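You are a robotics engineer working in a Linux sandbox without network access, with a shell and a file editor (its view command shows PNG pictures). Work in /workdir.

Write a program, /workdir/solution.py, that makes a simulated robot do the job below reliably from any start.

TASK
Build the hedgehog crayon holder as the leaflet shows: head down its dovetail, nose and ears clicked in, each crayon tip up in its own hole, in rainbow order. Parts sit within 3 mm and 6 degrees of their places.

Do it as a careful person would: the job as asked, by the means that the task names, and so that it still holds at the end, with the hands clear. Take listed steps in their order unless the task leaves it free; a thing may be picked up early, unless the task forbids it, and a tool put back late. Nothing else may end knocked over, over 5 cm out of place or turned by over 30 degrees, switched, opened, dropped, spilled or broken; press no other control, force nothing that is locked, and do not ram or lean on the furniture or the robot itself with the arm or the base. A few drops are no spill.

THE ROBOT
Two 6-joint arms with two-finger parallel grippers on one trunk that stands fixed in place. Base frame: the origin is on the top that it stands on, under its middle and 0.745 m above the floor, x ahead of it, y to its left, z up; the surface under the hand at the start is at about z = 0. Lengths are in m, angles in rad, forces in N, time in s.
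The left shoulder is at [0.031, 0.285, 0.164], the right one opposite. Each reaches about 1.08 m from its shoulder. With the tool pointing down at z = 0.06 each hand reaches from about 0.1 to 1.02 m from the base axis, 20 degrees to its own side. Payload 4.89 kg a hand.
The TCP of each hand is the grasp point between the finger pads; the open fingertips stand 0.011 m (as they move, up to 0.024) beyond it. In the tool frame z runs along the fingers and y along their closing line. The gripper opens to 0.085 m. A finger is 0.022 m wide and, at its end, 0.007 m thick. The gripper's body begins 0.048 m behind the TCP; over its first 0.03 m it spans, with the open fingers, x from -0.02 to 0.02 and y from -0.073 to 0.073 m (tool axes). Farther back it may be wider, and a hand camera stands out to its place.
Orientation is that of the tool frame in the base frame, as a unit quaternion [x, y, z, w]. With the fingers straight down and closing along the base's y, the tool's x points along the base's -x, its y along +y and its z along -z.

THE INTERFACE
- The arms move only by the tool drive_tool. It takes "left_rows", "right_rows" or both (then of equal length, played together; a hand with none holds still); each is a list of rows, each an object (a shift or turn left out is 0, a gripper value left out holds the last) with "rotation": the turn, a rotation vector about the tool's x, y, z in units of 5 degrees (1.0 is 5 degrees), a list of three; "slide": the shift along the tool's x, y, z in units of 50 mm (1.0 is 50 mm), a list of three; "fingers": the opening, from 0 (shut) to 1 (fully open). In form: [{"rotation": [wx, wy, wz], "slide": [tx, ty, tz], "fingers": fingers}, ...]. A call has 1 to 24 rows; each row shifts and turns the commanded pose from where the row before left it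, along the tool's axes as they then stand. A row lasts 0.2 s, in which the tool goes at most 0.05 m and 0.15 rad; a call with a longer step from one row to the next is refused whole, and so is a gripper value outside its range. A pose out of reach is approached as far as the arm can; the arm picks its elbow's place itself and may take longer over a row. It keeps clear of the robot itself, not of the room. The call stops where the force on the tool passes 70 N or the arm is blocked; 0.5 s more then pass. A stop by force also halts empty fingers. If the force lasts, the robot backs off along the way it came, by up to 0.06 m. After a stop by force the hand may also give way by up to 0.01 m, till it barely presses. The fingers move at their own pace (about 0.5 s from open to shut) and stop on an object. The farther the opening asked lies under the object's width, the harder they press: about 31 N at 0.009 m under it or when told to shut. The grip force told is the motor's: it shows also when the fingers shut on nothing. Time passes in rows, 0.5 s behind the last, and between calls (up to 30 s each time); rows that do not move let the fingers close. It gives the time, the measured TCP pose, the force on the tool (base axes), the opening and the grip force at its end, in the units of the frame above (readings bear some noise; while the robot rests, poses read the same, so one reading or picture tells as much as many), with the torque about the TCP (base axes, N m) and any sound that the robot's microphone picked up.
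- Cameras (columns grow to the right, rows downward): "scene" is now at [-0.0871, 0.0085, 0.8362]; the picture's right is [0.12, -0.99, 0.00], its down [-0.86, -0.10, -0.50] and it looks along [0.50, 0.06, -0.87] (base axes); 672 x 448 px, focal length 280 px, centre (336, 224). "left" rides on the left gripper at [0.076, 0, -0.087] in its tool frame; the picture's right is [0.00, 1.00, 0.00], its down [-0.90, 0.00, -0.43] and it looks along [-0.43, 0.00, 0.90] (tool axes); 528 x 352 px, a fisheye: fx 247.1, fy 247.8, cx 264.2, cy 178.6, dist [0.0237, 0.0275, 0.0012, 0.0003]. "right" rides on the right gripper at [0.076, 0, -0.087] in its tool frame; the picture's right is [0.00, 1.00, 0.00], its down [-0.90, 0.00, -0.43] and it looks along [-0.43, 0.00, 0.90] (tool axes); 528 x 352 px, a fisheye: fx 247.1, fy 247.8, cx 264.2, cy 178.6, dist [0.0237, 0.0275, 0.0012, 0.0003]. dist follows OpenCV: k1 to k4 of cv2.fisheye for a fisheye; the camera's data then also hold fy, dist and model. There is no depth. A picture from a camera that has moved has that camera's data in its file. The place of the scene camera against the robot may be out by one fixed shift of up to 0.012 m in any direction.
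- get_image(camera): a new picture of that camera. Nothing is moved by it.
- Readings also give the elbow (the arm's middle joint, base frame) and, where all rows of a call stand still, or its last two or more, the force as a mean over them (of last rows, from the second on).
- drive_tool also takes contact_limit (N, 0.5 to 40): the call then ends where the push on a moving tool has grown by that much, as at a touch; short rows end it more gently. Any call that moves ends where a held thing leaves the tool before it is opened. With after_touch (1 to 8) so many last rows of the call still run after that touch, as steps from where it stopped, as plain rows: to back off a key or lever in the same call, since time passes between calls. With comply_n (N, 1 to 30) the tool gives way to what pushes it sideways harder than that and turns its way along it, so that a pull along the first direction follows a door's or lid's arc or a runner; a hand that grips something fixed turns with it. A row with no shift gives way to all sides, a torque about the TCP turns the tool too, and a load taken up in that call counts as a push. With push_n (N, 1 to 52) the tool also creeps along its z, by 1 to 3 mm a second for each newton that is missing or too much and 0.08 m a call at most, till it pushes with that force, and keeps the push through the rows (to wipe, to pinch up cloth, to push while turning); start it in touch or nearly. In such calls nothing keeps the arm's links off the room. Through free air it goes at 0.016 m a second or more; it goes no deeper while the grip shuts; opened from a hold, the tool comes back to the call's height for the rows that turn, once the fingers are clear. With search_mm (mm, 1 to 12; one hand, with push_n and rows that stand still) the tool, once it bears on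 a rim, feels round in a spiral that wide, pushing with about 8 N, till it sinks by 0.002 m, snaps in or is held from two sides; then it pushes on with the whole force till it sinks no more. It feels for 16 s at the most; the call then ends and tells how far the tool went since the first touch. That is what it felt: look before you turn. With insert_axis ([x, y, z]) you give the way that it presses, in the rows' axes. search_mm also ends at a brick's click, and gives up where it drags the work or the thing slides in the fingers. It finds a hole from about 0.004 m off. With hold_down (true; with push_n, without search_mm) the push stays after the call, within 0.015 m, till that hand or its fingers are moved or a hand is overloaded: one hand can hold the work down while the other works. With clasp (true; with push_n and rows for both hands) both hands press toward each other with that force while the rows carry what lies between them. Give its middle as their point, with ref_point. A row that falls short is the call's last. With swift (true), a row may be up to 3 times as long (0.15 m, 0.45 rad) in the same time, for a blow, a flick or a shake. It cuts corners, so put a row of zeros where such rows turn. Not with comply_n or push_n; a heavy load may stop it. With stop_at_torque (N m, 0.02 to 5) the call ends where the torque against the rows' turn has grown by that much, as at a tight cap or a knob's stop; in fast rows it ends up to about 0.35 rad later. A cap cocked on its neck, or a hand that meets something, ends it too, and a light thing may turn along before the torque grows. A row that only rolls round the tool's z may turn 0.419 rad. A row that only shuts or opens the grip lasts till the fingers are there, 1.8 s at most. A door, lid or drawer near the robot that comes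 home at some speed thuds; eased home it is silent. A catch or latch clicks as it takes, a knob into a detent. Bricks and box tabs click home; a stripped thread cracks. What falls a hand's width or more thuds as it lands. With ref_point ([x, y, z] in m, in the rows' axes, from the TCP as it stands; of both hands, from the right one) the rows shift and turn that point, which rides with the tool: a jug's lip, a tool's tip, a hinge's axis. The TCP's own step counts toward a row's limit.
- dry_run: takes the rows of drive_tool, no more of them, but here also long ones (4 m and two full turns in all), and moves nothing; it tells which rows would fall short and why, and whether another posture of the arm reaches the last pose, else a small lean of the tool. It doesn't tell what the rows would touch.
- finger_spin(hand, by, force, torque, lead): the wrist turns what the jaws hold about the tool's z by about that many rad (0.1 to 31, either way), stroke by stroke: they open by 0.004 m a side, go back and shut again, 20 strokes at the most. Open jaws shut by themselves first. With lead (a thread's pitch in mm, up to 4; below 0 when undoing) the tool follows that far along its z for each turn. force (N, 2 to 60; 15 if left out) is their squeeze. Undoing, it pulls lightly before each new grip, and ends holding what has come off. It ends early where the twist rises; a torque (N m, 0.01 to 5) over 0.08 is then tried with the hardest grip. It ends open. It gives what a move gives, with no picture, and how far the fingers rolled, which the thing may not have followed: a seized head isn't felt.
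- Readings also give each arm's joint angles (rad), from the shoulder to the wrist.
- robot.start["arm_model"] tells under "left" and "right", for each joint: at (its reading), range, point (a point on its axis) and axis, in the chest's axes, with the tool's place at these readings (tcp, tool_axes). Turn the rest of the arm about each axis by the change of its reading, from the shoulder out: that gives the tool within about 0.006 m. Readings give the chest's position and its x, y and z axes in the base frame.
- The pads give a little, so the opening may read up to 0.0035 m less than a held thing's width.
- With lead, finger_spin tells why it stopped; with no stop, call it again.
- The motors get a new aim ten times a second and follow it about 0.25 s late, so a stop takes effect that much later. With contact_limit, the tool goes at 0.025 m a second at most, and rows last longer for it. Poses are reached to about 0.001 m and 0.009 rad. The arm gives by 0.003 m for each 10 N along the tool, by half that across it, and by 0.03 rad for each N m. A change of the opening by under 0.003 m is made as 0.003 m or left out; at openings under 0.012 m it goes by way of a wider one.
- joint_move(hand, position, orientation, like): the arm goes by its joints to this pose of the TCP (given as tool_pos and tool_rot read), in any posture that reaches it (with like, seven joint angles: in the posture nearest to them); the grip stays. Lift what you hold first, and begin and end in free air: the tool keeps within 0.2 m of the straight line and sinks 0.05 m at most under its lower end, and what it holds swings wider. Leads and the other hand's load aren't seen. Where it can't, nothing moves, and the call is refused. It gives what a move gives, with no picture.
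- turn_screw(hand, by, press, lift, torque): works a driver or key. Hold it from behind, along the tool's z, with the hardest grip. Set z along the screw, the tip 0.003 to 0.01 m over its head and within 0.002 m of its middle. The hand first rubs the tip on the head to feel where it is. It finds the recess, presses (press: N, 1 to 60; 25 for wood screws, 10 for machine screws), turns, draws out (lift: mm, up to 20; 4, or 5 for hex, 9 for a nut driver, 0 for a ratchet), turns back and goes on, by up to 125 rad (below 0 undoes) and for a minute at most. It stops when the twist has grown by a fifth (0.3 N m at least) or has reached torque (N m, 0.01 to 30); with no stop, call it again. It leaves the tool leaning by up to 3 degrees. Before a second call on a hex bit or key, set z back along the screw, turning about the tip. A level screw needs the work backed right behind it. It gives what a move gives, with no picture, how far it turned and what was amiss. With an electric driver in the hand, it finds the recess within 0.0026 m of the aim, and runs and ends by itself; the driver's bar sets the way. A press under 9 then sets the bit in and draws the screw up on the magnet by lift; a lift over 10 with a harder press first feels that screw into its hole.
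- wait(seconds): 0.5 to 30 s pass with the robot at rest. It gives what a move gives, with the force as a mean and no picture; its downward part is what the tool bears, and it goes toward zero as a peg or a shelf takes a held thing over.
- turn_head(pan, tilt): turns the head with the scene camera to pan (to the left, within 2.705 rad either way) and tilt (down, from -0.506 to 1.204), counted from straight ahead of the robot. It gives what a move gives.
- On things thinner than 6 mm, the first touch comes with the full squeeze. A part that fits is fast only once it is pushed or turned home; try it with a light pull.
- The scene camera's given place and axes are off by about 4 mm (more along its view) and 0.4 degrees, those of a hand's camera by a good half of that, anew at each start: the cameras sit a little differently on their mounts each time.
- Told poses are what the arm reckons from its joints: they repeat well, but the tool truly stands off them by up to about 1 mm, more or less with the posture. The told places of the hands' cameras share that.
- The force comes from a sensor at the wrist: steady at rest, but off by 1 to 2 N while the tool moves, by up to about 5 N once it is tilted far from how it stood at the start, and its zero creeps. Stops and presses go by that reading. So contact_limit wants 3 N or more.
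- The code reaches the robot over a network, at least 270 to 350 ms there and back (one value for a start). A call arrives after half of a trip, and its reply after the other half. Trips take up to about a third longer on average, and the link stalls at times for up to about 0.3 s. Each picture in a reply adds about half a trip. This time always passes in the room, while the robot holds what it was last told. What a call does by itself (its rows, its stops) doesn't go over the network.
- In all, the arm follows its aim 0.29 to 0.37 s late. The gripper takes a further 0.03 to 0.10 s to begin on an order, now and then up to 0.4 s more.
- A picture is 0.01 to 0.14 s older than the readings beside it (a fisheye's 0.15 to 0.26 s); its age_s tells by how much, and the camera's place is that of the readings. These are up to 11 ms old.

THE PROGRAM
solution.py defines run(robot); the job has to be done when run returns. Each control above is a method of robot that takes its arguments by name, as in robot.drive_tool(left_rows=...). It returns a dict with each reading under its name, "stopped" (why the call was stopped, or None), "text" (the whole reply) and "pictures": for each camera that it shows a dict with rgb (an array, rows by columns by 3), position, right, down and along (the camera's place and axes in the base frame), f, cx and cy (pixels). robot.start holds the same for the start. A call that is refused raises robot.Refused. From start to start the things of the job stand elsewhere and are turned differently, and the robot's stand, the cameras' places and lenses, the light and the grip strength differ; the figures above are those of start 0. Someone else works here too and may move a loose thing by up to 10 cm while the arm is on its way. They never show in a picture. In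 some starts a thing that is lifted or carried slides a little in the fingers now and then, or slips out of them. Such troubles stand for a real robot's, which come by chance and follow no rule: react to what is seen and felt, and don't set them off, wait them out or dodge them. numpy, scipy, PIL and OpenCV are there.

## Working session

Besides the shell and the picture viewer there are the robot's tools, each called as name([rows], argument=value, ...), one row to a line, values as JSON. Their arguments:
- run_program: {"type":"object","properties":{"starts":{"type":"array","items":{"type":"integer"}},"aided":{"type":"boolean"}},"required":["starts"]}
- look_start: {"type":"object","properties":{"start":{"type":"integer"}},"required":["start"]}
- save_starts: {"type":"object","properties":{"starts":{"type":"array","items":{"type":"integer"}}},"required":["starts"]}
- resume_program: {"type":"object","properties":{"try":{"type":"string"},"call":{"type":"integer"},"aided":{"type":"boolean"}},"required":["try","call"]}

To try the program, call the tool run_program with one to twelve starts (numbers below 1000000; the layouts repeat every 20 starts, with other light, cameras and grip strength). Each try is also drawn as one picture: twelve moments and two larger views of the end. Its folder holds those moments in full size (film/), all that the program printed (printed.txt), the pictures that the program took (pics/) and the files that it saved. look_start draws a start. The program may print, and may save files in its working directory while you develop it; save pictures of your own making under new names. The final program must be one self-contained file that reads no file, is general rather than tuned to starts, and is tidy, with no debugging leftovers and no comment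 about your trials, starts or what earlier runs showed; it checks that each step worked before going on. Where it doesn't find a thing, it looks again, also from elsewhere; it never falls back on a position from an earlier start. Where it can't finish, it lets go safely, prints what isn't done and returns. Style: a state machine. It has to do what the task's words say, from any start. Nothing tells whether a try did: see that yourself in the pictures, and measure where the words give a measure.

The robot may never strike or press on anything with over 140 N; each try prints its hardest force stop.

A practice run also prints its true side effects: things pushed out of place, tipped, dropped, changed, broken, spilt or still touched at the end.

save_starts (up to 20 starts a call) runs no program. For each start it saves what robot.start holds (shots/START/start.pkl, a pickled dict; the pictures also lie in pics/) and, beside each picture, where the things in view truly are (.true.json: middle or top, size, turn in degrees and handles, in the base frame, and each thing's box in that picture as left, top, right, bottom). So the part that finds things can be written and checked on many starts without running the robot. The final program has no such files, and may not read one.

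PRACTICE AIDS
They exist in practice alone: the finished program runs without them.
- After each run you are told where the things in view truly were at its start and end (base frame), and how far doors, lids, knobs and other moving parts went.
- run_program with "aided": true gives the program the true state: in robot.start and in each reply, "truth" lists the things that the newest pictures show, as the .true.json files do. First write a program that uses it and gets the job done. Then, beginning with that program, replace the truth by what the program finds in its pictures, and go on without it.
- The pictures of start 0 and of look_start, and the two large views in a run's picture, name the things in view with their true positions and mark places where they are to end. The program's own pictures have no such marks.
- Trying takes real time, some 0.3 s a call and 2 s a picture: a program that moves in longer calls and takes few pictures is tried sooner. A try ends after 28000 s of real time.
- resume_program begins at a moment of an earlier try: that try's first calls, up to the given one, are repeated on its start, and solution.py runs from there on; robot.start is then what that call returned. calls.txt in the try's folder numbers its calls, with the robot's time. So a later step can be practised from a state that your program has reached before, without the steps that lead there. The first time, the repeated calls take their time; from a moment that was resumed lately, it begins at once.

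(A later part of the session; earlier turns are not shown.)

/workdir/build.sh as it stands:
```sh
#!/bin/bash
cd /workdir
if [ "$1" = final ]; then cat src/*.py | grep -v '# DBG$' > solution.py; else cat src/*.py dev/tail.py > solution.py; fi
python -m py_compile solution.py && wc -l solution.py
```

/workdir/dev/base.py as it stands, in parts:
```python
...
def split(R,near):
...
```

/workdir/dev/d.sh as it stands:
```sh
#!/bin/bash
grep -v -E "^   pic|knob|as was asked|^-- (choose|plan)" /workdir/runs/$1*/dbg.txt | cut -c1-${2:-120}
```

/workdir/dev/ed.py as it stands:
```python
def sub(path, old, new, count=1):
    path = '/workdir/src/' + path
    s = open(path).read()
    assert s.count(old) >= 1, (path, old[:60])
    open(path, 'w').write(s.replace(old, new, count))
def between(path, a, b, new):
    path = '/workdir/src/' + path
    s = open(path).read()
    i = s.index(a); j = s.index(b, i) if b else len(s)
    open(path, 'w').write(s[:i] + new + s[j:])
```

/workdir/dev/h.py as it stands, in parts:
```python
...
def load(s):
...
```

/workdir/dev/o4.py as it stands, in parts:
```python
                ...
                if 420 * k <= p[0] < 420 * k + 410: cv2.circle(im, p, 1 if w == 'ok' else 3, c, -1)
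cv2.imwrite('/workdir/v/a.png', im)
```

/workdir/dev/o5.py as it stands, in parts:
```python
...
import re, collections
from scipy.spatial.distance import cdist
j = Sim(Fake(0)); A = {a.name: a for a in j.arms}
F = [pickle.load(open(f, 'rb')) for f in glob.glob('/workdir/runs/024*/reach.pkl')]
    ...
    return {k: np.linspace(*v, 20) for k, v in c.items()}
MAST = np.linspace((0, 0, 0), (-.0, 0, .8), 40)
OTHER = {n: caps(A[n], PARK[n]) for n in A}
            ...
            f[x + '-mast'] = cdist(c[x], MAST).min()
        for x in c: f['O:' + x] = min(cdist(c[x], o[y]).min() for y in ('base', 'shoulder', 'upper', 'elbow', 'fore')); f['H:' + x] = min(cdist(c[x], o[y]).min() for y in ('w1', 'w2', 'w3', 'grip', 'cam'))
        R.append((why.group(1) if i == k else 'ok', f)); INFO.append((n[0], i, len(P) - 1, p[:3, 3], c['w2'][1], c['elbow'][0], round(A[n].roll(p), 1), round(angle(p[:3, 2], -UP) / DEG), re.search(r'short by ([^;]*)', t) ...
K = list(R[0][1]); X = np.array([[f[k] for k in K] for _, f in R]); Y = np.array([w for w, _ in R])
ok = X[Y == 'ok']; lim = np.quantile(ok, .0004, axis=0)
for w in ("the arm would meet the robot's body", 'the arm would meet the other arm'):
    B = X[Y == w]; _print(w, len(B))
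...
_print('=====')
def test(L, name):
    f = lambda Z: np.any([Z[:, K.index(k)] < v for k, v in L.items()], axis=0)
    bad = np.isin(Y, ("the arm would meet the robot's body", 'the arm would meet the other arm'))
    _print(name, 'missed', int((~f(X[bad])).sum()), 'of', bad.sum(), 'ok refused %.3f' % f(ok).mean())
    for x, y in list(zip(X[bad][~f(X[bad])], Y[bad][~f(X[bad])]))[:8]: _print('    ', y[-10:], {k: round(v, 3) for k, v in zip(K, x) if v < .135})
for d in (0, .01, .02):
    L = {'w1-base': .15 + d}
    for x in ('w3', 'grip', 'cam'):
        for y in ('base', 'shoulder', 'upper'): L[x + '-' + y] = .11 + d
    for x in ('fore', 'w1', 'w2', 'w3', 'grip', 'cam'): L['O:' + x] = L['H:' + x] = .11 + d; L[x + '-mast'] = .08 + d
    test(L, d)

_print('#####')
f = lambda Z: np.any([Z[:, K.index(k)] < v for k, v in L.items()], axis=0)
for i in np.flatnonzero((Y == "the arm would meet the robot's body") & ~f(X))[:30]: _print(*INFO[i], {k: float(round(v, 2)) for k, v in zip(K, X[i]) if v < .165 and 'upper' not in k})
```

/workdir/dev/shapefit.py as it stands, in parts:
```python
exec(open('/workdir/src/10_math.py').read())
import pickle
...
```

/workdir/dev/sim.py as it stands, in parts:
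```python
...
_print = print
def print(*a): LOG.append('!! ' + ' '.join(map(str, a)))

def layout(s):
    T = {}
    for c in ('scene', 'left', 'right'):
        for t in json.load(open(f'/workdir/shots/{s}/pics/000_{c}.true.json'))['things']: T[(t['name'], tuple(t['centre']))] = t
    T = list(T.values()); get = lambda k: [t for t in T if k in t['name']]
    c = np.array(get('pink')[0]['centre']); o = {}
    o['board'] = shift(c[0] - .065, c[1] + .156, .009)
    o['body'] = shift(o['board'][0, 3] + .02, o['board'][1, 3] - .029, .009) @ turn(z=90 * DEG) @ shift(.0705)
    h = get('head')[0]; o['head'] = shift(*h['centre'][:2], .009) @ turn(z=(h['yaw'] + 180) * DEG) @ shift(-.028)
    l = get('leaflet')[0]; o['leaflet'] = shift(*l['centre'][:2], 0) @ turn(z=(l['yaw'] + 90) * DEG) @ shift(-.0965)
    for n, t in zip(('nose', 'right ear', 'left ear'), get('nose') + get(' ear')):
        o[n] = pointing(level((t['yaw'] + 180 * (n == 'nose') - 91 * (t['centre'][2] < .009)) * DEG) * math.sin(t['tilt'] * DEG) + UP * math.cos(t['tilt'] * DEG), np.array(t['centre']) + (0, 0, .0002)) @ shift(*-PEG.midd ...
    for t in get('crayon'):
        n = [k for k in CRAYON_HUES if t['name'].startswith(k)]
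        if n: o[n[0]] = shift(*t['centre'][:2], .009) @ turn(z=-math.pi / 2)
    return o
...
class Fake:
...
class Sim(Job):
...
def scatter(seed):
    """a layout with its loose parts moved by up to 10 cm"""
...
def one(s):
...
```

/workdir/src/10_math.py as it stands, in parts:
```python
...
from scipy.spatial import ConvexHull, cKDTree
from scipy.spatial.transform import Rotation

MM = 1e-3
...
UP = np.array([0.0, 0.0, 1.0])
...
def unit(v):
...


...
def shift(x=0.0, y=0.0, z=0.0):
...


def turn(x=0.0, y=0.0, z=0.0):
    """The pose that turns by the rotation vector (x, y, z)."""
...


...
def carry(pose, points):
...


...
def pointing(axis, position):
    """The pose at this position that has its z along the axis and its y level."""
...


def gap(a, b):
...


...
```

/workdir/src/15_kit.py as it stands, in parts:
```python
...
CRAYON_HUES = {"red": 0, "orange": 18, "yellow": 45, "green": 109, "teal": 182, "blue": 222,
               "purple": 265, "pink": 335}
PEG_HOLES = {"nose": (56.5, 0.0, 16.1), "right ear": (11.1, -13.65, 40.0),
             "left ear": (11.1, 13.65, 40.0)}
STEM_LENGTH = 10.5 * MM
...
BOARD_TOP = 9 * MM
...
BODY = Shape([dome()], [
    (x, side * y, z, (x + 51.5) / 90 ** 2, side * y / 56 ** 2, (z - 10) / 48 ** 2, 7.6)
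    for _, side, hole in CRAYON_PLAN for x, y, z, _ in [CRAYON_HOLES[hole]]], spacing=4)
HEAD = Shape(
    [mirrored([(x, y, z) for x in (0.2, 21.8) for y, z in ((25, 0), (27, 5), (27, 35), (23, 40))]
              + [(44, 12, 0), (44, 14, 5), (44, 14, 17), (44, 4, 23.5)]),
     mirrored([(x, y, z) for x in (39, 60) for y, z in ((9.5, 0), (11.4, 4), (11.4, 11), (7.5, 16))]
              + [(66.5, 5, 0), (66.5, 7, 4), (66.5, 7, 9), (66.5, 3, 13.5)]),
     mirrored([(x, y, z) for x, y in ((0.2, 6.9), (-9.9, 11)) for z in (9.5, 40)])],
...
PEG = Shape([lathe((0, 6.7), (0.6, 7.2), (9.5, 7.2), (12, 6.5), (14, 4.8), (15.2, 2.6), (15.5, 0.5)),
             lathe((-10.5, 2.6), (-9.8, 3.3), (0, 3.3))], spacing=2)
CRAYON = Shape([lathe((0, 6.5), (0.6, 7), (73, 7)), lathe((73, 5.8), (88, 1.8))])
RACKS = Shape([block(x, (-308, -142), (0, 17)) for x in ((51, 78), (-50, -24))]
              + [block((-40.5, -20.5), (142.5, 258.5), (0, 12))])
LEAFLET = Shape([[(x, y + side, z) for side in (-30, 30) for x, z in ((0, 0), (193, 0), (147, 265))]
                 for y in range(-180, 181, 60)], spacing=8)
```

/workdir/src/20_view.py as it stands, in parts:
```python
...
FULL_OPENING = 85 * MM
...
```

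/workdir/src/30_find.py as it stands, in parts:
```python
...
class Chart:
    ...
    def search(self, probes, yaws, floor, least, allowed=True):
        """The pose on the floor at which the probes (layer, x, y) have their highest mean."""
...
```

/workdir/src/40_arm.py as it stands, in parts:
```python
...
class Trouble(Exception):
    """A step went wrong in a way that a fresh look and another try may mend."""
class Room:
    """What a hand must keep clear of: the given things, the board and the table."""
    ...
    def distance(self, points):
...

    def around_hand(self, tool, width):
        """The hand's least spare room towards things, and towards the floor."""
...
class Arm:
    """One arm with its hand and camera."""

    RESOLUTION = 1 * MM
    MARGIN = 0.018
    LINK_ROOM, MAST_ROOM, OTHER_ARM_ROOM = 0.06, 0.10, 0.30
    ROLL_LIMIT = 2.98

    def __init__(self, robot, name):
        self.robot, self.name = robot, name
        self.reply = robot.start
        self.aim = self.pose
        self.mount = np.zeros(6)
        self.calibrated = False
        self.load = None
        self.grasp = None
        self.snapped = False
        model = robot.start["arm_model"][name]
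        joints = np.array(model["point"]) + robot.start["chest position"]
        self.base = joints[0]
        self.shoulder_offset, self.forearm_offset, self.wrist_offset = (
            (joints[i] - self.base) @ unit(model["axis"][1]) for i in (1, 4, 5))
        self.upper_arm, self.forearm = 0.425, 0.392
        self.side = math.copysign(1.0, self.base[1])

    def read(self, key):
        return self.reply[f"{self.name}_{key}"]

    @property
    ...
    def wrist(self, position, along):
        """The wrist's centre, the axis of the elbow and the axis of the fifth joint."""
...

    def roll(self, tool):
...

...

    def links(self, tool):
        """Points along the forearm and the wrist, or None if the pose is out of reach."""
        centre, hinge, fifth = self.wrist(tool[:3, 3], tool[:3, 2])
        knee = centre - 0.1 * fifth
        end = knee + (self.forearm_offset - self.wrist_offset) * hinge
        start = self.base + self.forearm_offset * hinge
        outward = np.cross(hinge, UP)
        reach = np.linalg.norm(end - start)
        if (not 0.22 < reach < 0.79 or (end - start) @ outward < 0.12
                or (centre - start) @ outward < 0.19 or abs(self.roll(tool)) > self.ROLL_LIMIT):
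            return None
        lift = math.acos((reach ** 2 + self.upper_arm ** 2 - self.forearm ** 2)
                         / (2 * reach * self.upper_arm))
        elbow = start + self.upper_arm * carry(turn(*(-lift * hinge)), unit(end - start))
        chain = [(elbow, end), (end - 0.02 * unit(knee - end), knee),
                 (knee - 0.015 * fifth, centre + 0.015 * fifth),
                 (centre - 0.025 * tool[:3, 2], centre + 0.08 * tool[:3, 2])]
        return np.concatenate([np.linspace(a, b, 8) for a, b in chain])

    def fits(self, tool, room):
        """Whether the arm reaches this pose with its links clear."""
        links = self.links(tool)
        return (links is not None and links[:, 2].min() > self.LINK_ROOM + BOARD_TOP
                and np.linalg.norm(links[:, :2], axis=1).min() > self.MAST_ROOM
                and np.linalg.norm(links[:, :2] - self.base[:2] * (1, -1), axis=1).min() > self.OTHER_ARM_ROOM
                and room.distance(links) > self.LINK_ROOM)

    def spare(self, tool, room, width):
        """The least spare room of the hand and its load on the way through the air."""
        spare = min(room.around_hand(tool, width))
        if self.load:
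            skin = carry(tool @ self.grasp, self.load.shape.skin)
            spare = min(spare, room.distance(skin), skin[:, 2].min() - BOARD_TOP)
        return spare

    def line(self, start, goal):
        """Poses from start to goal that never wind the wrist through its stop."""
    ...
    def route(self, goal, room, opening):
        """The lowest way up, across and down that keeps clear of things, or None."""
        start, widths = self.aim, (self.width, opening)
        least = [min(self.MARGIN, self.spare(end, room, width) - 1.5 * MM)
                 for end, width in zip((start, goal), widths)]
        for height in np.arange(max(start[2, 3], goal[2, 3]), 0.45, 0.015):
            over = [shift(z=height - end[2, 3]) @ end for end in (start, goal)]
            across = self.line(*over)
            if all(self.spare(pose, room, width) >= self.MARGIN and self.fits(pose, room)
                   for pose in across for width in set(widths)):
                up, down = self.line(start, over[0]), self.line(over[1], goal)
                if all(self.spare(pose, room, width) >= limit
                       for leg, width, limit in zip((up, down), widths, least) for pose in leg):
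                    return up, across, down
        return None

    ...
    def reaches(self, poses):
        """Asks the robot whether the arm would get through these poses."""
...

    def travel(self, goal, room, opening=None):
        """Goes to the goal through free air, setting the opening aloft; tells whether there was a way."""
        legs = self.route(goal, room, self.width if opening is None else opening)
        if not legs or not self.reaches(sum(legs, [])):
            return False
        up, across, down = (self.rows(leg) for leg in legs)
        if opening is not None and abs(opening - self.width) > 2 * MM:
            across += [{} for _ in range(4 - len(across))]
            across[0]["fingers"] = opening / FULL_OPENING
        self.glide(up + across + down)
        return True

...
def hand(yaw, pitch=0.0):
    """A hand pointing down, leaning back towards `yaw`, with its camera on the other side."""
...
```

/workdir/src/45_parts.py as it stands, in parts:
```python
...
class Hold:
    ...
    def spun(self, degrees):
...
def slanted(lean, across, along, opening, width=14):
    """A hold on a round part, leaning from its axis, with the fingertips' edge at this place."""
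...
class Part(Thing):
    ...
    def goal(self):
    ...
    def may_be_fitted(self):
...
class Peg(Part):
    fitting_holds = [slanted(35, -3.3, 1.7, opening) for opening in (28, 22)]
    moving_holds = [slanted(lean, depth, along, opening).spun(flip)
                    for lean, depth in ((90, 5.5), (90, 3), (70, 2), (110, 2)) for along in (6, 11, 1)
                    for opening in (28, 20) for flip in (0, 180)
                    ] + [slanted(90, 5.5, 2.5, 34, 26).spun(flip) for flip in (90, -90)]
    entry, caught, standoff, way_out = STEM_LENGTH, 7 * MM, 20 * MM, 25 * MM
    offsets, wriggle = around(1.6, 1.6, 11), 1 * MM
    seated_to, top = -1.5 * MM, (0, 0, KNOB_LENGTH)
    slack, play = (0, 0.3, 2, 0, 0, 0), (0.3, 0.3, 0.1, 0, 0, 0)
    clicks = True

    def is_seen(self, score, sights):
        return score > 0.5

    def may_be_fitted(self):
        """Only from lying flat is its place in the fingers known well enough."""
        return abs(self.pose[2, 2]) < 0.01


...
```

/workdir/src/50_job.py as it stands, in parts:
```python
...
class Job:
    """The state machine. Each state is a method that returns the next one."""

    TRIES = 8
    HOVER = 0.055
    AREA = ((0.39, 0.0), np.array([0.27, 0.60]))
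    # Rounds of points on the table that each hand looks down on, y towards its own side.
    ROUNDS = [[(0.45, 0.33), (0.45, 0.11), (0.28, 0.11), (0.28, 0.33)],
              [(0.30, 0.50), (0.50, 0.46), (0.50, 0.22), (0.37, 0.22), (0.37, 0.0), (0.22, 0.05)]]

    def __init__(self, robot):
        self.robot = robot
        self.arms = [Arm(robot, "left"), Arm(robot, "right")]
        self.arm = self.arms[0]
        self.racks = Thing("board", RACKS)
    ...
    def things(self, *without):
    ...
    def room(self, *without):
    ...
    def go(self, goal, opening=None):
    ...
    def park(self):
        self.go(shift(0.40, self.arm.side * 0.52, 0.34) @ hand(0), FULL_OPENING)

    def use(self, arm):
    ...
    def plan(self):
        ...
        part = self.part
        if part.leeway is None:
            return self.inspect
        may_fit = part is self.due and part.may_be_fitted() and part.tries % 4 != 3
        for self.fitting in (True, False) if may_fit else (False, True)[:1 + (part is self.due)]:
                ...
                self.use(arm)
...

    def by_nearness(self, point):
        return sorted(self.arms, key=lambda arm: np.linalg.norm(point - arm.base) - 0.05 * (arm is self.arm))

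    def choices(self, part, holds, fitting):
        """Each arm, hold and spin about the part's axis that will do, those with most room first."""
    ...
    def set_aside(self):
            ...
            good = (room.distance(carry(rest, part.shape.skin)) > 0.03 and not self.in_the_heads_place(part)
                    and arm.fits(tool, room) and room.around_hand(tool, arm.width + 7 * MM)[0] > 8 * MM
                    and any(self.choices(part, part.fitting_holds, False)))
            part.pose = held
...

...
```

```bash
cd /workdir && python - <<'EOF'
s=open('dev/o5.py').read()
s=s.replace("        for x in c: f['O:'","        for x in ('upper', 'elbow'): f[x + '-mast'] = cdist(c[x], MAST).min()\n        for x in c: f['O:'")
s=s[:s.index("for w in (\"the arm")]+'''
def test(L, name):
    f = lambda Z: np.any([Z[:, K.index(k)] < v for k, v in L.items()], axis=0)
    bad = np.isin(Y, ("the arm would meet the robot's body", 'the arm would meet the other arm'))
    _print(name, 'missed', int((~f(X[bad])).sum()), 'of', bad.sum(), 'ok refused %.3f' % f(ok).mean())
    for i in np.flatnonzero(bad & ~f(X))[:7]: _print('    ', Y[i][-9:], *INFO[i][3:8], {k: float(round(v, 3)) for k, v in zip(K, X[i]) if v < .155})
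_print({k: round(float(l), 3) for k, l in zip(K, lim) if 'mast' in k})
for d in (0, .01, .02):
    L = {'w1-base': .15 + d}
    for x in ('w3', 'grip', 'cam'):
        for y in ('base', 'shoulder', 'upper'): L[x + '-' + y] = .115 + d
    for x in ('fore', 'w1', 'w2', 'w3', 'grip', 'cam'): L['O:' + x] = L['H:' + x] = .125 + d
    for x in ('upper', 'elbow', 'fore', 'w1', 'w2', 'w3', 'grip', 'cam'): L[x + '-mast'] = .11 + d
    test(L, d)
'''
s=s.replace("(-.0, 0, .8)","(-.08, 0, .8)")
open('dev/o5.py','w').write(s)
EOF
python dev/o5.py | cut -c1-220
```

```text
{'fore-mast': 0.12, 'w1-mast': 0.074, 'w2-mast': 0.074, 'w3-mast': 0.09, 'grip-mast': 0.138, 'cam-mast': 0.113, 'upper-mast': 0.07, 'elbow-mast': 0.07}
0 missed 75 of 344 ok refused 0.065
     other arm [0.238 0.227 0.226] [0.256 0.161 0.477] [ 0.049 -0.172  0.536] -0.3 16 {'O:grip': 0.13}
     ot's body [0.234 0.485 0.211] [0.212 0.474 0.469] [0.119 0.088 0.457] 1.8 18 {'fore-mast': 0.126, 'grip-shoulder': 0.116, 'grip-upper': 0.116, 'elbow-mast': 0.126}
     ot's body [ 0.179 -0.268  0.14 ] [ 0.085 -0.281  0.382] [-0.308 -0.331  0.401] 1.2 0 {'grip-shoulder': 0.139, 'grip-upper': 0.139, 'cam-shoulder': 0.15, 'cam-upper': 0.15}
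     ot's body [ 0.237 -0.141  0.14 ] [ 0.053 -0.254  0.285] [-0.185 -0.439  0.537] -0.8 35 {'fore-base': 0.151, 'fore-shoulder': 0.15, 'w1-base': 0.151, 'w1-shoulder': 0.15, 'w1-upper': 0.139, 'w2-shoulder': 0.15, 'w2-u
     ot's body [0.308 0.424 0.125] [0.231 0.479 0.367] [0.088 0.136 0.508] 1.9 35 {'grip-shoulder': 0.139, 'grip-upper': 0.139, 'cam-shoulder': 0.152, 'cam-upper': 0.152}
     other arm [0.253 0.254 0.218] [0.21 0.17 0.46] [ 0.03  -0.176  0.537] -0.3 0 {'O:grip': 0.129}
     ot's body [ 0.227 -0.263  0.214] [ 0.126 -0.302  0.45 ] [-0.234 -0.154  0.37 ] 1.1 18 {'grip-shoulder': 0.129, 'grip-upper': 0.129}
0.01 missed 35 of 344 ok refused 0.103
     ot's body [ 0.179 -0.268  0.14 ] [ 0.085 -0.281  0.382] [-0.308 -0.331  0.401] 1.2 0 {'grip-shoulder': 0.139, 'grip-upper': 0.139, 'cam-shoulder': 0.15, 'cam-upper': 0.15}
     ot's body [0.308 0.424 0.125] [0.231 0.479 0.367] [0.088 0.136 0.508] 1.9 35 {'grip-shoulder': 0.139, 'grip-upper': 0.139, 'cam-shoulder': 0.152, 'cam-upper': 0.152}
     ot's body [ 0.227 -0.263  0.214] [ 0.126 -0.302  0.45 ] [-0.234 -0.154  0.37 ] 1.1 18 {'grip-shoulder': 0.129, 'grip-upper': 0.129}
     ot's body [0.189 0.393 0.211] [0.118 0.296 0.441] [-0.262  0.199  0.381] -1.6 18 {'grip-base': 0.14, 'grip-shoulder': 0.128, 'grip-upper': 0.151}
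     ot's body [0.182 0.382 0.14 ] [0.11  0.226 0.335] [-0.173  0.409  0.545] 0.9 55 {'w3-fore': 0.135, 'grip-base': 0.128, 'grip-shoulder': 0.13, 'grip-fore': 0.136, 'cam-fore': 0.079}
     ot's body [0.328 0.29  0.08 ] [0.235 0.426 0.281] [0.057 0.193 0.549] -1.2 55 {'w1-upper': 0.15, 'w2-upper': 0.15, 'w3-shoulder': 0.148, 'w3-upper': 0.148, 'grip-shoulder': 0.146, 'grip-upper': 0.146}
     ot's body [ 0.2   -0.309  0.219] [ 0.107 -0.292  0.461] [-0.276 -0.22   0.381] 1.8 0 {'grip-shoulder': 0.131, 'grip-upper': 0.131}
0.02 missed 14 of 344 ok refused 0.157
     ot's body [ 0.179 -0.268  0.14 ] [ 0.085 -0.281  0.382] [-0.308 -0.331  0.401] 1.2 0 {'grip-shoulder': 0.139, 'grip-upper': 0.139, 'cam-shoulder': 0.15, 'cam-upper': 0.15}
     ot's body [0.308 0.424 0.125] [0.231 0.479 0.367] [0.088 0.136 0.508] 1.9 35 {'grip-shoulder': 0.139, 'grip-upper': 0.139, 'cam-shoulder': 0.152, 'cam-upper': 0.152}
     other arm [ 0.261 -0.396  0.208] [ 0.246 -0.193  0.37 ] [0.062 0.131 0.505] -2.2 33 {'O:grip': 0.149}
     ot's body [0.257 0.368 0.163] [0.172 0.326 0.404] [-0.182  0.146  0.421] 1.8 0 {'grip-shoulder': 0.153, 'grip-upper': 0.153}
     other arm [0.216 0.167 0.183] [0.172 0.083 0.425] [-0.003 -0.243  0.569] -2.7 0 {}
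     ot's body [ 0.222 -0.448  0.125] [ 0.148 -0.317  0.337] [-0.188 -0.106  0.364] 1.6 20 {'grip-shoulder': 0.144, 'grip-upper': 0.154, 'cam-shoulder': 0.145, 'cam-upper': 0.145}
     other arm [ 0.202 -0.167  0.2  ] [ 0.16  -0.082  0.442] [-0.011  0.252  0.572] -0.3 0 {'O:w3': 0.151, 'O:grip': 0.149}
```

```bash
cd /workdir && cat > /tmp/e.py <<'EOF'
exec(open('/workdir/dev/ed.py').read())
sub('10_math.py', "from scipy.spatial.transform", "from scipy.spatial.distance import cdist\nfrom scipy.spatial.transform")
sub('15_kit.py', '''PEG_HOLES = {"nose": (56.5, 0.0, 16.1), "right ear": (11.1, -13.65, 40.0),
             "left ear": (11.1, 13.65, 40.0)}''', '''PEG_HOLES = {"nose": (56.5, 0.0, 16.1), "left ear": (11.1, 13.65, 40.0),
             "right ear": (11.1, -13.65, 40.0)}''')
sub('40_arm.py', "    LINK_ROOM, MAST_ROOM, OTHER_ARM_ROOM = 0.06, 0.10, 0.30\n", "    LINK_ROOM, ROBOT_ROOM = 0.06, 0.135\n")
sub('40_arm.py', '''        self.side = math.copysign(1.0, self.base[1])
''', '''        self.side = math.copysign(1.0, self.base[1])
        self.rest = shift(0.40, self.side * 0.52, 0.34) @ hand(0)
        twin = self.links(self.rest).reshape(-1, 3) * (1, -1, 1)
        self.rest_of_robot = cKDTree(np.r_[twin, np.linspace(0 * UP, 0.8 * UP, 20)])
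''')
between('40_arm.py', "    def links(self, tool):", "    def spare(self", '''    def links(self, tool):
        """Points along each link from the arm's foot to the camera, or None if the pose is out of reach."""
        centre, hinge, fifth = self.wrist(tool[:3, 3], tool[:3, 2])
        knee = centre - 0.1 * fifth
        end = knee + (self.forearm_offset - self.wrist_offset) * hinge
        start = self.base + self.forearm_offset * hinge
        outward = np.cross(hinge, UP)
        reach = np.linalg.norm(end - start)
        if (not 0.17 < reach < 0.79 or (end - start) @ outward < 0.04
                or (centre - start) @ outward < 0.14 or abs(self.roll(tool)) > self.ROLL_LIMIT):
            return None
        lift = math.acos((reach ** 2 + self.upper_arm ** 2 - self.forearm ** 2)
                         / (2 * reach * self.upper_arm))
        elbow = start + self.upper_arm * carry(turn(*(-lift * hinge)), unit(end - start))
        aside = (self.shoulder_offset - self.forearm_offset) * hinge
        ends = np.array([
            (self.base * (1, 1, 0), self.base), (self.base, start + 1.2 * aside), (start + aside, elbow + aside),
            (elbow, end), (end - 0.02 * unit(knee - end), knee), (knee - 0.015 * fifth, centre + 0.015 * fifth),
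            (centre - 0.025 * tool[:3, 2], centre + 0.08 * tool[:3, 2]),
            carry(tool, [(0, 0, -0.14), (0, 0, 0)]), carry(tool, [(0, 0, -0.1), (0.08, 0, -0.1)])])
        return np.linspace(ends[:, 0], ends[:, 1], 10, axis=1)

    def fits(self, tool, room):
        """Whether the arm reaches this pose with its links clear of the room and of the robot."""
        links = self.links(tool)
        if links is None:
            return False
        inner, outer, whole_hand = (links[a:b].reshape(-1, 3) for a, b in ((0, 3), (3, 7), (6, 9)))
        return (outer[:, 2].min() > self.LINK_ROOM + BOARD_TOP and room.distance(outer) > self.LINK_ROOM
                and self.rest_of_robot.query(links)[0].min() > self.ROBOT_ROOM
                and cdist(inner, whole_hand).min() > self.ROBOT_ROOM)

''')
sub('50_job.py', "self.go(shift(0.40, self.arm.side * 0.52, 0.34) @ hand(0), FULL_OPENING)", "self.go(self.arm.rest, FULL_OPENING)")
sub('50_job.py', "any(self.choices(part, part.fitting_holds, False)))", "any(self.choices(part, part.fitting_holds, part is self.due)))")
EOF
python /tmp/e.py && cat > dev/o6.py <<'EOF'
exec(open('/workdir/dev/sim.py').read().split("if __name__")[0])
import re, collections
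j = Sim(Fake(0)); A = {a.name: a for a in j.arms}; room = Room([], None)
D = sum((pickle.load(open(f, 'rb'))[0] for f in glob.glob('/workdir/runs/024*/reach.pkl')), [])
C = collections.Counter()
for n, own, P, t in D:
    C[own, 'real ok' if 'every' in t else re.search(r'\(row \d+: ([^;]*)', t).group(1)[-12:], all(A[n].fits(p, room) for p in P[1:])] += 1
for k in sorted(C): _print(k, C[k])
EOF
python dev/o6.py; time python dev/sim.py "range(20)" | cut -c1-230
```

```text
(False, 'he other arm', False) 149
(False, 'he other arm', True) 1
(False, 'he shoulder)', False) 55
(False, 'is stretched', False) 2
(False, 'real ok', False) 84
(False, 'real ok', True) 55
(False, "robot's body", False) 3
(True, 'real ok', False) 79
(True, 'real ok', True) 381
(True, "robot's body", False) 190
(True, "robot's body", True) 1
  0  565  14 heL noL ASIDE:leeaL leeaL ASIDE:rieaL rieaL piR puR blR teR grR yeR orR reR <OK>
  1  574  15 ASIDE:leeaL heL noL leeaL ASIDE:rieaL rieaL piR puR blR teR grR yeR orR reR <OK>
  2  610  15 ASIDE:rieaL heL ASIDE:noL noL ASIDE:leeaL leeaL rieaL piR puR blR teR grR yeR orR reR <OK>
  3  673  17 ASIDE:rieaR heR ASIDE:noL noL leeaL ASIDE:rieaL rieaL piR puR blR teR grR yeR orR reR <OK>
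  4  594  15 ASIDE:leeaL heL noL leeaL ASIDE:rieaL rieaL piR puR blR teR grR yeR orR reR <OK>
  5  578  14 heL ASIDE:noL noL leeaL ASIDE:rieaL rieaL piR puR blR teR grR yeR orR reR <OK>
  6  630  18 ASIDE:rieaL heL ASIDE:noL noL ASIDE:leeaL leeaL ASIDE:rieaL rieaL piR puR blR teR grR yeR orR reR <OK>
  7  585  16 heL noL ASIDE:leeaL leeaL ASIDE:rieaL rieaL piR puR blR teR grR yeR orR reR <OK>
  8  566  13 heL noL ASIDE:leeaL leeaL rieaL piR puR blR teR grR yeR orR reR <OK>
  9  575  18 heL noL <left ear: there is no room to take hold of it> <left ear: there is no room to take hold of it> <left ear: there is no room to take hold of it> <left ear: there is no room to take hold of it> <left ear: there 
 10  530  11 heL noL ASIDE:leeaL leeaL rieaL piR puR blR teR grR yeR orR reR <OK>
 11  629  19 ASIDE:noL ASIDE:rieaL heL noL ASIDE:leeaL leeaL ASIDE:rieaL rieaL piR puR blR teR grR yeR orR reR <OK>
 12  584  17 heL noL ASIDE:leeaL leeaL ASIDE:rieaL rieaL piR puR blR teR grR yeR orR reR <OK>
 13  605  12 heL ASIDE:noL noL ASIDE:leeaR leeaL rieaL piR puR blR teR grR yeR orR reR <OK>
 14  577  11 heR ASIDE:noL noL leeaL rieaL piR puR blR teR grR yeR orR reR <OK>
 15  585  15 ASIDE:rieaL heL noL ASIDE:leeaL leeaL rieaL piR puR blR teR grR yeR orR reR <OK>
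 16  619  14 ASIDE:leeaL heL ASIDE:noL noL leeaL ASIDE:rieaL rieaL piR puR blR teR grR yeR orR reR <OK>
 17  520  10 heL noL leeaL rieaL piR puR blR teR grR yeR orR reR <OK>
 18  694  18 heL ASIDE:noL noL ASIDE:leeaR leeaL ASIDE:rieaR <right ear: the right hand finds no free way> rieaL piR puR blR teR grR yeR orR reR <OK>
 19  564  18 heL ASIDE:noL noL leeaL ASIDE:rieaL rieaL piR puR blR teR grR yeR orR reR <OK>
real	2m40.331s
user	5m2.884s
sys	0m6.668s
```

```bash
cd /workdir && dev/d.sh 023_start9 150 | grep -n -A14 "inspect left ear" | head -40; python - <<'EOF'
import pickle,glob,numpy as np
np.set_printoptions(suppress=True,precision=3)
for i,n,p,v in pickle.load(open('/workdir/runs/023_start9/fits.pkl','rb')):
    if n=='left ear': print(i,p[:3,3],p[:3,2])
L=pickle.load(open('/workdir/runs/023_start9/log.pkl','rb'))
print(dict(L[20]['things'])['leaflet'])
EOF
```

```text
71:-- inspect left ear left 303 #154
72-  match left ear 0.87  [534.3  81.   12.2] yaw 137.9 err [-0.7 -1.   1.2] T -107.0 130
73--- approach left ear right 341 #167
74-  match left ear 0.98  [535.2  82.2  12.1] yaw 136.3 err [0.2 0.2 1.1] T -107.0 130
75--- take left ear right 341 #168
76-  width 14.4 err [ 0.15 -0.5  -0.79]
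77--- set_aside left ear right 350 #172
78:-- inspect left ear right 365 #178
79-  match left ear 0.85  [371.9 180.7  15.8] yaw 46.6 err [-0.1 -0.3 -0.2] T 138.0 90
80-  match left ear 0.85  [372.  180.7  16.2] yaw 47.0 err [-0.  -0.3  0.2] T 138.0 90
81--- approach left ear left 395 #191
82-  match left ear 0.75  [372.2 180.8  16.2] yaw 46.7 err [ 0.2 -0.2  0.2] T 138.0 90
83--- take left ear left 395 #192
84-  width 14.4 err [-0.55  0.05  0.16]
85--- line_up left ear left 404 #196
86-  match head 0.81  [365.1  68.4  29. ] yaw 89.0 err [ 0.1 -0.6  0. ] T -90.0 0
87-  match left ear 0.84  [350.4  52.4  83.4] yaw 177.6 err [-0.6 -0.6  0.4] T -31.0 0
88-  in hand [ 0.   -0.22  0.96] [ 0.  0. -0.]
89--- insert left ear left 417 #203
90-  wriggle 9.1 6.4
91-  probe [0. 0.] False [-0.06 -0.67  5.24] stop 0.005
92--- press left ear left 434 #210
36 [0.536 0.08  0.014] [-0.547  0.495 -0.675]
37 [0.537 0.081 0.014] [-0.534  0.51  -0.674]
39 [0.37  0.179 0.016] [0.685 0.726 0.06 ]
39 [0.37  0.179 0.016] [0.682 0.731 0.   ]
40 [0.371 0.179 0.016] [0.685 0.728 0.   ]
42 [0.35  0.052 0.081] [-0.006  0.     1.   ]
43 [0.351 0.051 0.049] [0. 0. 1.]
71 [0.351 0.054 0.049] [0. 0. 1.]
[[ 0.999 -0.035  0.     0.542]
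 [ 0.035  0.999  0.    -0.034]
 [ 0.     0.     1.     0.   ]
 [ 0.     0.     0.     1.   ]]
```

```bash
cd /workdir && cat > dev/o7.py <<'EOF'
exec(open('/workdir/dev/sim.py').read().split("if __name__")[0])
s = int(sys.argv[1])
_go = Job.go
def go(self, goal, opening=None):
    try: _go(self, goal, opening)
    except Trouble:
        a = self.arm; room = self.room(); _print('from', a.aim[:3, 3], a.aim[:3, 2], a.roll(a.aim), 'to', goal[:3, 3], goal[:3, 2], a.roll(goal))
        for h in (max(a.aim[2, 3], goal[2, 3]), .44):
            over = [shift(z=h - e[2, 3]) @ e for e in (a.aim, goal)]
            _print(h, ''.join('x' if a.links(p) is None else '.' if a.fits(p, room) else 'r' if a.rest_of_robot.query(a.links(p))[0].min() < a.ROBOT_ROOM else 'f' for p in a.line(*over)), ''.join('.' if a.spare(p, room, .085) > a.MARGIN else 's' for p in a.line(*over)))
        raise
Job.go = go
_print(one(s))
EOF
python dev/o7.py 18
```

```text
from [0.333 0.238 0.081] [-0.242 -0.242 -0.94 ] 0.1707259099770083 to [ 0.4  -0.52  0.34] [ 0.  0. -1.] -0.6735250131371711
0.34 x...................................... .......................................
0.44 xxxxx.................................. .......................................
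 18  694  18 heL ASIDE:noL noL ASIDE:leeaR leeaL ASIDE:rieaR <right ear: the right hand finds no free way> rieaL piR puR blR teR grR yeR orR reR <OK>
```

```bash
cd /workdir && cat > /tmp/e.py <<'EOF'
exec(open('/workdir/dev/ed.py').read())
between('40_arm.py', "        for height in np.arange(max(start[2, 3], goal[2, 3]), 0.45", "            across = self.line(*over)", '''        low, high = sorted((start[2, 3], goal[2, 3]))
        for height in np.r_[np.arange(high, 0.45, 0.015), np.arange(high - 0.03, low, -0.03)]:
            over = [shift(z=max(height - end[2, 3], 0)) @ end for end in (start, goal)]
''')
s=open('/workdir/dev/sim.py').read()
s=s.replace("    for t in get('crayon'):\n        n =","    for n in ('left ear', 'right ear'):\n        if abs(o[n][2, 2]) > .3: o[n] = pointing(unit([-.534, .51, -.674]), (.537, .081, .014))\n    for t in get('crayon'):\n        n =")
open('/workdir/dev/sim.py','w').write(s)
EOF
python /tmp/e.py; time python dev/sim.py "[9,18]+list(range(20,76))" | sed 's/piR puR blR teR grR yeR orR reR/C/; s/ASIDE:/a:/g' | cut -c1-200
```

```text
  9  556  12 heL noL a:leeaR leeaL rieaL C <OK>
 18  669  18 heL a:noL noL a:leeaR leeaL a:rieaR rieaL C <OK>
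 20  569  12 heL noL a:leeaL leeaL a:rieaL rieaL C <OK>
 21  576  16 a:leeaL heL noL leeaL a:rieaL rieaL C <OK>
 22  602  14 a:rieaL heL noL a:leeaL leeaL rieaL C <OK>
 23  582  14 a:rieaL heL noL a:leeaL leeaL rieaL C <OK>
 24  626  15 a:leeaL heL a:noL noL leeaL a:rieaL rieaL C <OK>
 25  525  10 heL noL leeaL rieaL C <OK>
 26  572  15 a:rieaL heL noL a:leeaL leeaL rieaL C <OK>
 27  515  10 heL noL leeaL rieaL C <OK>
 28  629  18 heL a:noL noL a:leeaL leeaL a:rieaL rieaL C <OK>
 29  570  15 heL noL a:leeaL leeaL a:rieaL rieaL C <OK>
 30  530  11 heL noL leeaL a:rieaL rieaL C <OK>
 31  629  20 a:rieaL heL a:noL noL a:leeaL leeaL a:rieaL rieaL C <OK>
 32  593  37 heL noL <left ear: there is no room to take hold of it> <left ear: there is no room to take hold of it> <left ear: there is no room to take hold of it> <left ear: there is no room to take
 33  569  13 heL a:noL noL leeaL a:rieaL rieaL C <OK>
 34  638  15 heR a:noL noL a:leeaL leeaL a:rieaL rieaL C <OK>
 35  569  15 a:rieaL heL noL a:leeaL leeaL rieaL C <OK>
 36  443   5 <head: there is no room to take hold of it> <head: there is no room to take hold of it> <head: there is no room to take hold of it> <head: there is no room to take hold of it> <head: ther
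 37  606  14 heL a:noR noL a:leeaL leeaL rieaL C <OK>
 38  699  40 heL a:noL noL a:leeaL leeaL <right ear: there is no room to take hold of it> <right ear: there is no room to take hold of it> <right ear: there is no room to take hold of it> <right ear: 
 39  562  17 heL noL a:leeaR leeaL rieaL C <OK>
 40  573  13 heL noL a:leeaL leeaL a:rieaL rieaL C <OK>
 41  701  19 a:leeaR heL a:noL noL a:leeaL leeaL a:rieaR rieaL C <OK>
 42  565  13 a:leeaL heL noL leeaL rieaL C <OK>
 43  623  15 heL a:noR noL leeaL a:rieaR rieaL C <OK>
 44  594  17 a:leeaL heL noL leeaL a:rieaL rieaL C <OK>
 45  585  15 heL a:noL noL a:leeaL leeaL rieaL C <OK>
 46  600  18 heL noL a:leeaL leeaL a:rieaL rieaL C <OK>
 47  616  19 heL a:noL noL a:leeaL leeaL a:rieaL rieaL C <OK>
 48  628  18 a:heR heL noL leeaL a:rieaL rieaL C <OK>
 49  437   5 <head: there is no room to take hold of it> <head: there is no room to take hold of it> <head: there is no room to take hold of it> <head: there is no room to take hold of it> <head: ther
 50  568  13 heL a:noR noL leeaL rieaL C <OK>
 51  628  19 heL a:noL noL a:leeaR leeaL a:rieaL rieaL C <OK>
 52  578  19 heL noL a:leeaL leeaL a:rieaL rieaL C <OK>
 53  545  14 heL noL a:leeaL leeaL rieaL C <OK>
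 54  597   9 a:heR heL <nose: there is no room to take hold of it> <nose: there is no room to take hold of it> <nose: there is no room to take hold of it> <nose: there is no room to take hold of it> <
 55  582  17 heL noL a:leeaL leeaL a:rieaL rieaL C <OK>
 56  672  19 a:leeaL heR a:noR noL leeaL a:rieaL rieaL C <OK>
 57  572  15 heR noL leeaL a:rieaL rieaL C <OK>
 58  713  55 heL a:noL noL a:leeaL leeaL <right ear: there is no room to take hold of it> <right ear: there is no room to take hold of it> <right ear: there is no room to take hold of it> <right ear: 
 59  562  21 heL noL a:leeaL leeaL rieaL C <OK>
 60  596  14 heL a:noL noL <left ear: there is no room to take hold of it> <left ear: there is no room to take hold of it> <left ear: there is no room to take hold of it> <left ear: there is no room t
 61  727  39 a:leeaL heL a:noL noL a:leeaL leeaL <right ear: there is no room to take hold of it> <right ear: there is no room to take hold of it> <right ear: there is no room to take hold of it> <rig
 62  507  12 heL noL leeaL rieaL C <OK>
 63  575  17 heL a:noL noL a:leeaL leeaL rieaL C <OK>
 64  588  19 a:leeaL heL noL leeaL a:rieaL rieaL C <OK>
 65  572  16 heL noL a:leeaL leeaL a:rieaL rieaL C <OK>
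 66  675  21 a:rieaL heR a:noR noL a:leeaL leeaL rieaL C <OK>
 67  468   5 heL <nose: there is no room to take hold of it> <nose: there is no room to take hold of it> <nose: there is no room to take hold of it> <nose: there is no room to take hold of it> <nose: 
 68  562  15 heL noL a:leeaL leeaL rieaL C <OK>
 69  558  18 heL noL a:leeaL leeaL a:rieaL rieaL C <OK>
 70  550  13 heL a:noL noL leeaL rieaL C <OK>
 71  651  20 heL a:noL noL a:leeaL leeaL a:rieaR rieaL C <OK>
 72  668  22 heL a:noL noL a:leeaL leeaL a:rieaL rieaL C <OK>
 73  559  16 heL noL a:leeaL leeaL a:rieaL rieaL C <OK>
 74  682  18 a:rieaL heR a:noL noL a:leeaR leeaL rieaL C <OK>
 75  597  18 heL a:noL noL a:leeaL leeaL a:rieaL rieaL C <OK>
real	9m0.681s
user	16m25.425s
sys	0m35.772s
```

```bash
cd /workdir && cat > dev/o8.py <<'EOF'
exec(open('/workdir/dev/sim.py').read().split("if __name__")[0])
S = eval(sys.argv[1]); ims = []
shapes = dict(board=RACKS, leaflet=LEAFLET, body=BODY, head=HEAD, nose=PEG); shapes.update({'left ear': PEG, 'right ear': PEG}); shapes.update({k: CRAYON for k in CRAYON_HUES})
for s in S:
    o = layout(s) if s < 20 else scatter(s); im = np.full((330, 400, 3), 255, np.uint8)
    px = lambda P: np.round(np.c_[(o['board'][1, 3] + .39 - P[:, 1]) * 720, (o['board'][0, 3] + .26 - P[:, 0]) * 720]).astype(np.int32)
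    cv2.polylines(im, [px(carry(o['board'], np.array([(1, 1, 0), (1, -1, 0), (-1, -1, 0), (-1, 1, 0)]) * (.155, .37, 0)))], True, (150,) * 3)
    for n, p in o.items():
        for l in shapes[n].lumps: cv2.fillConvexPoly(im, cv2.convexHull(px(carry(p, l))), {'nose': (0, 0, 0), 'left ear': (0, 0, 255), 'right ear': (255, 0, 0), 'head': (0, 180, 220)}.get(n, (170, 170, 170)))
    cv2.putText(im, str(s), (5, 322), 0, .6, (0, 0, 0)); ims.append(im)
while len(ims) % 3: ims.append(ims[0] * 0)
cv2.imwrite('/workdir/v/a.png', np.vstack([np.hstack(ims[i:i + 3]) for i in range(0, len(ims), 3)]))
EOF
python dev/o8.py 32,36,38,49,54,58,60,61,67
```

```text
(no output)
```

View /workdir/v/a.png

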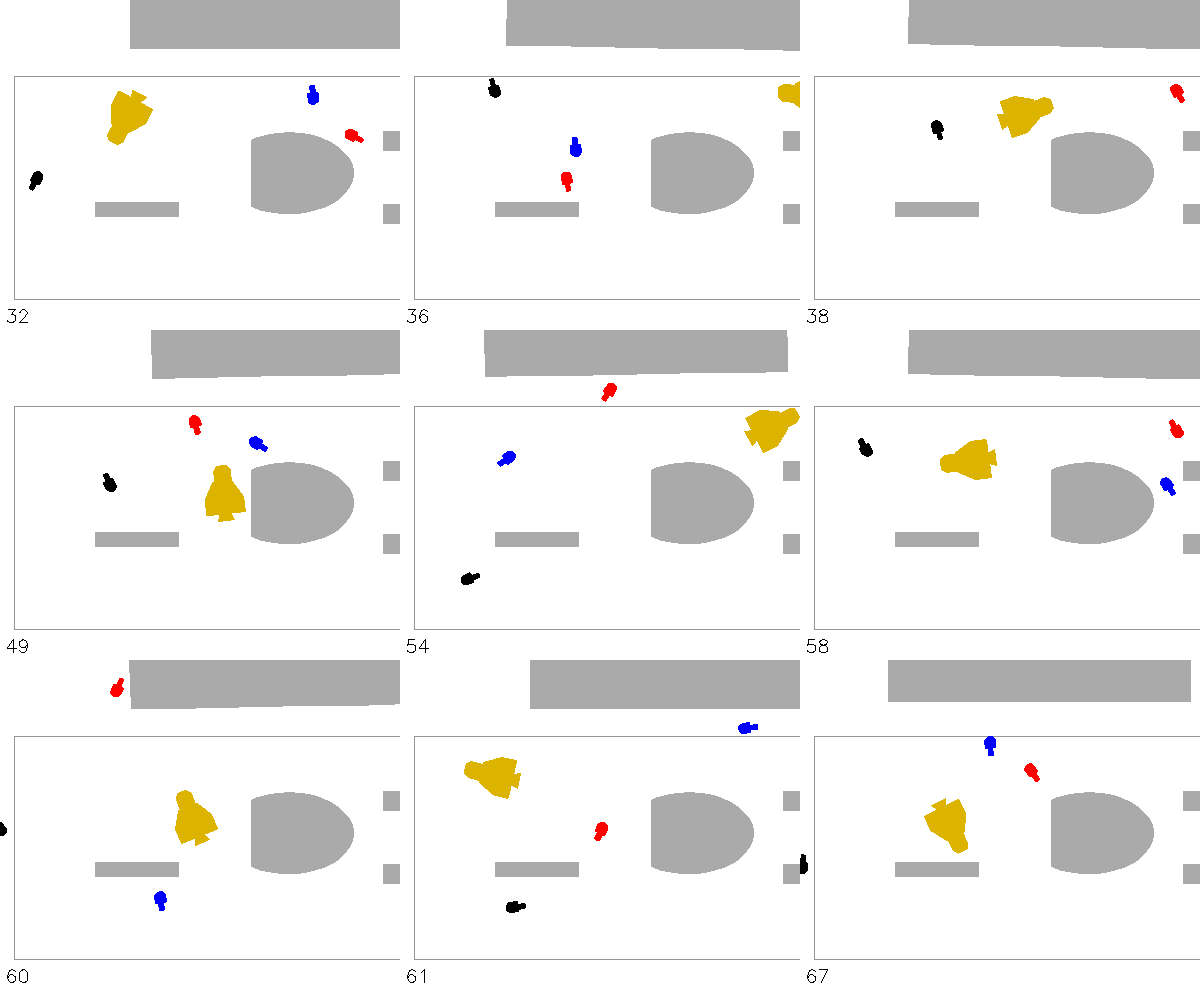

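```bash
cd /workdir && cat > /tmp/e.py <<'EOF'
exec(open('/workdir/dev/ed.py').read())
between('50_job.py', "        may_fit = part is self.due and", "    def by_nearness", '''        purposes = [True, False] if part is self.due else [False]
        if not part.may_be_fitted() or part.tries % 4 == 3:
            purposes.reverse()
        for fitting in purposes:
            holds = part.fitting_holds if fitting else part.moving_holds
            for arm, hold, spin in itertools.islice(self.choices(part, holds, fitting), 6):
                self.use(arm)
                tool = part.pose @ turn(z=spin) @ hold.pose
                if arm.travel(shift(z=self.HOVER) @ tool, self.room(), hold.opening, then=[tool]):
                    self.fitting, self.hold, self.spin = fitting, hold, spin
                    return self.approach
        neighbours = [other for other in self.things(part) if other in self.parts and not other.home
                      and other.sunk < 0 and gap(other.pose, part.pose) < self.NEIGHBOURHOOD]
        if part is not self.due or not neighbours:
            raise Trouble("there is no room to take hold of it")
        self.part = min(neighbours, key=lambda other: gap(other.pose, part.pose))
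        return self.plan

''')
sub('50_job.py', "    HOVER = 0.055\n", "    HOVER = 0.055\n    NEIGHBOURHOOD = 0.09\n")
sub('50_job.py', "                    and arm.fits(tool, room) and room.around_hand(tool, arm.width + 7 * MM)[0] > 8 * MM\n",
 "                    and (part is self.due or gap(rest, self.due.pose) > self.NEIGHBOURHOOD)\n                    and arm.fits(tool, room) and room.around_hand(tool, arm.width + 7 * MM)[0] > 8 * MM\n")
sub('40_arm.py', "def travel(self, goal, room, opening=None):", "def travel(self, goal, room, opening=None, then=()):")
sub('40_arm.py', "self.reaches(sum(legs, []))", "self.reaches([*itertools.chain(*legs), *then])")
sub('45_parts.py', "((90, 5.5), (90, 3), (70, 2), (110, 2)) for along in (6, 11, 1)", "((90, 5.5), (90, 3), (70, 2), (110, 2), (50, -2), (130, -2)) for along in (6, 11, 1)")
sub('45_parts.py', "] + [slanted(90, 5.5, 2.5, 34, 26).spun(flip) for flip in (90, -90)]", "] + [slanted(90, 5.5, 2.5, 34, 26).spun(flip) for flip in (90, -90)]")
EOF
python /tmp/e.py; grep -n "def slanted" -A4 src/45_parts.py; time python dev/sim.py "[32,36,38,49,54,58,60,61,67]" | sed 's/piR puR blR teR grR yeR orR reR/C/; s/ASIDE:/a:/g' | cut -c1-140; ./build.sh
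```

```text
18:def slanted(lean, across, along, opening, width=14):
19-    """A hold on a round part, leaning from its axis, with the fingertips' edge at this place."""
20-    return Hold(shift(across * MM, 0, along * MM) @ hand(0, -lean * DEG) @ shift(z=-fingertip(width * MM)),
21-                opening, width)
22-
 32  577  57 heL noL a:rieaR <left ear: there is no room to take hold of it> <left ear: there is no room to take hold of it> <left ear: ther
 36  443   6 <head: there is no room to take hold of it> <head: there is no room to take hold of it> <head: there is no room to take hold of
 38  699  61 heL a:noL noL a:leeaL leeaL <right ear: there is no room to take hold of it> <right ear: there is no room to take hold of it> <
 49  437   4 <head: there is no room to take hold of it> <head: there is no room to take hold of it> <head: there is no room to take hold of
 54  647  18 a:heR heL a:noL noL a:leeaL leeaL rieaL C <OK>
 58  713  64 heL a:noL noL a:leeaL leeaL <right ear: there is no room to take hold of it> <right ear: there is no room to take hold of it> <
 60  575  14 heL a:noL noL a:leeaL leeaL rieaL C <OK>
 61  756  46 a:leeaL heL a:noL noL a:leeaL leeaL <right ear: there is no room to take hold of it> <right ear: there is no room to take hold 
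 67  468   5 heL <nose: there is no room to take hold of it> <nose: there is no room to take hold of it> <nose: there is no room to take hol
1624 solution.py
real	2m23.436s
user	4m19.153s
sys	0m19.942s
```

```bash
cd /workdir && cat > /tmp/e.py <<'EOF'
exec(open('/workdir/dev/ed.py').read())
between('45_parts.py', "    moving_holds = [slanted(lean, depth, along, opening).spun(flip)\n", "    entry, caught, standoff, way_out = STEM", '''    moving_holds = [slanted(lean, depth, along + lag, opening).spun(flip)
                    for lean, depth, lag in ((90, 5.5, 0), (90, 3, 0), (70, 2, -3), (110, 2, 3),
                                             (50, -2, -7), (130, -2, 7))
                    for along in (6, 11, 1) for opening in (28, 20) for flip in (0, 180)
                    ] + [slanted(90, 5.5, 2.5, 34, 26).spun(flip) for flip in (90, -90)]
''')
EOF
python /tmp/e.py; ./build.sh
```

```text
1625 solution.py
```

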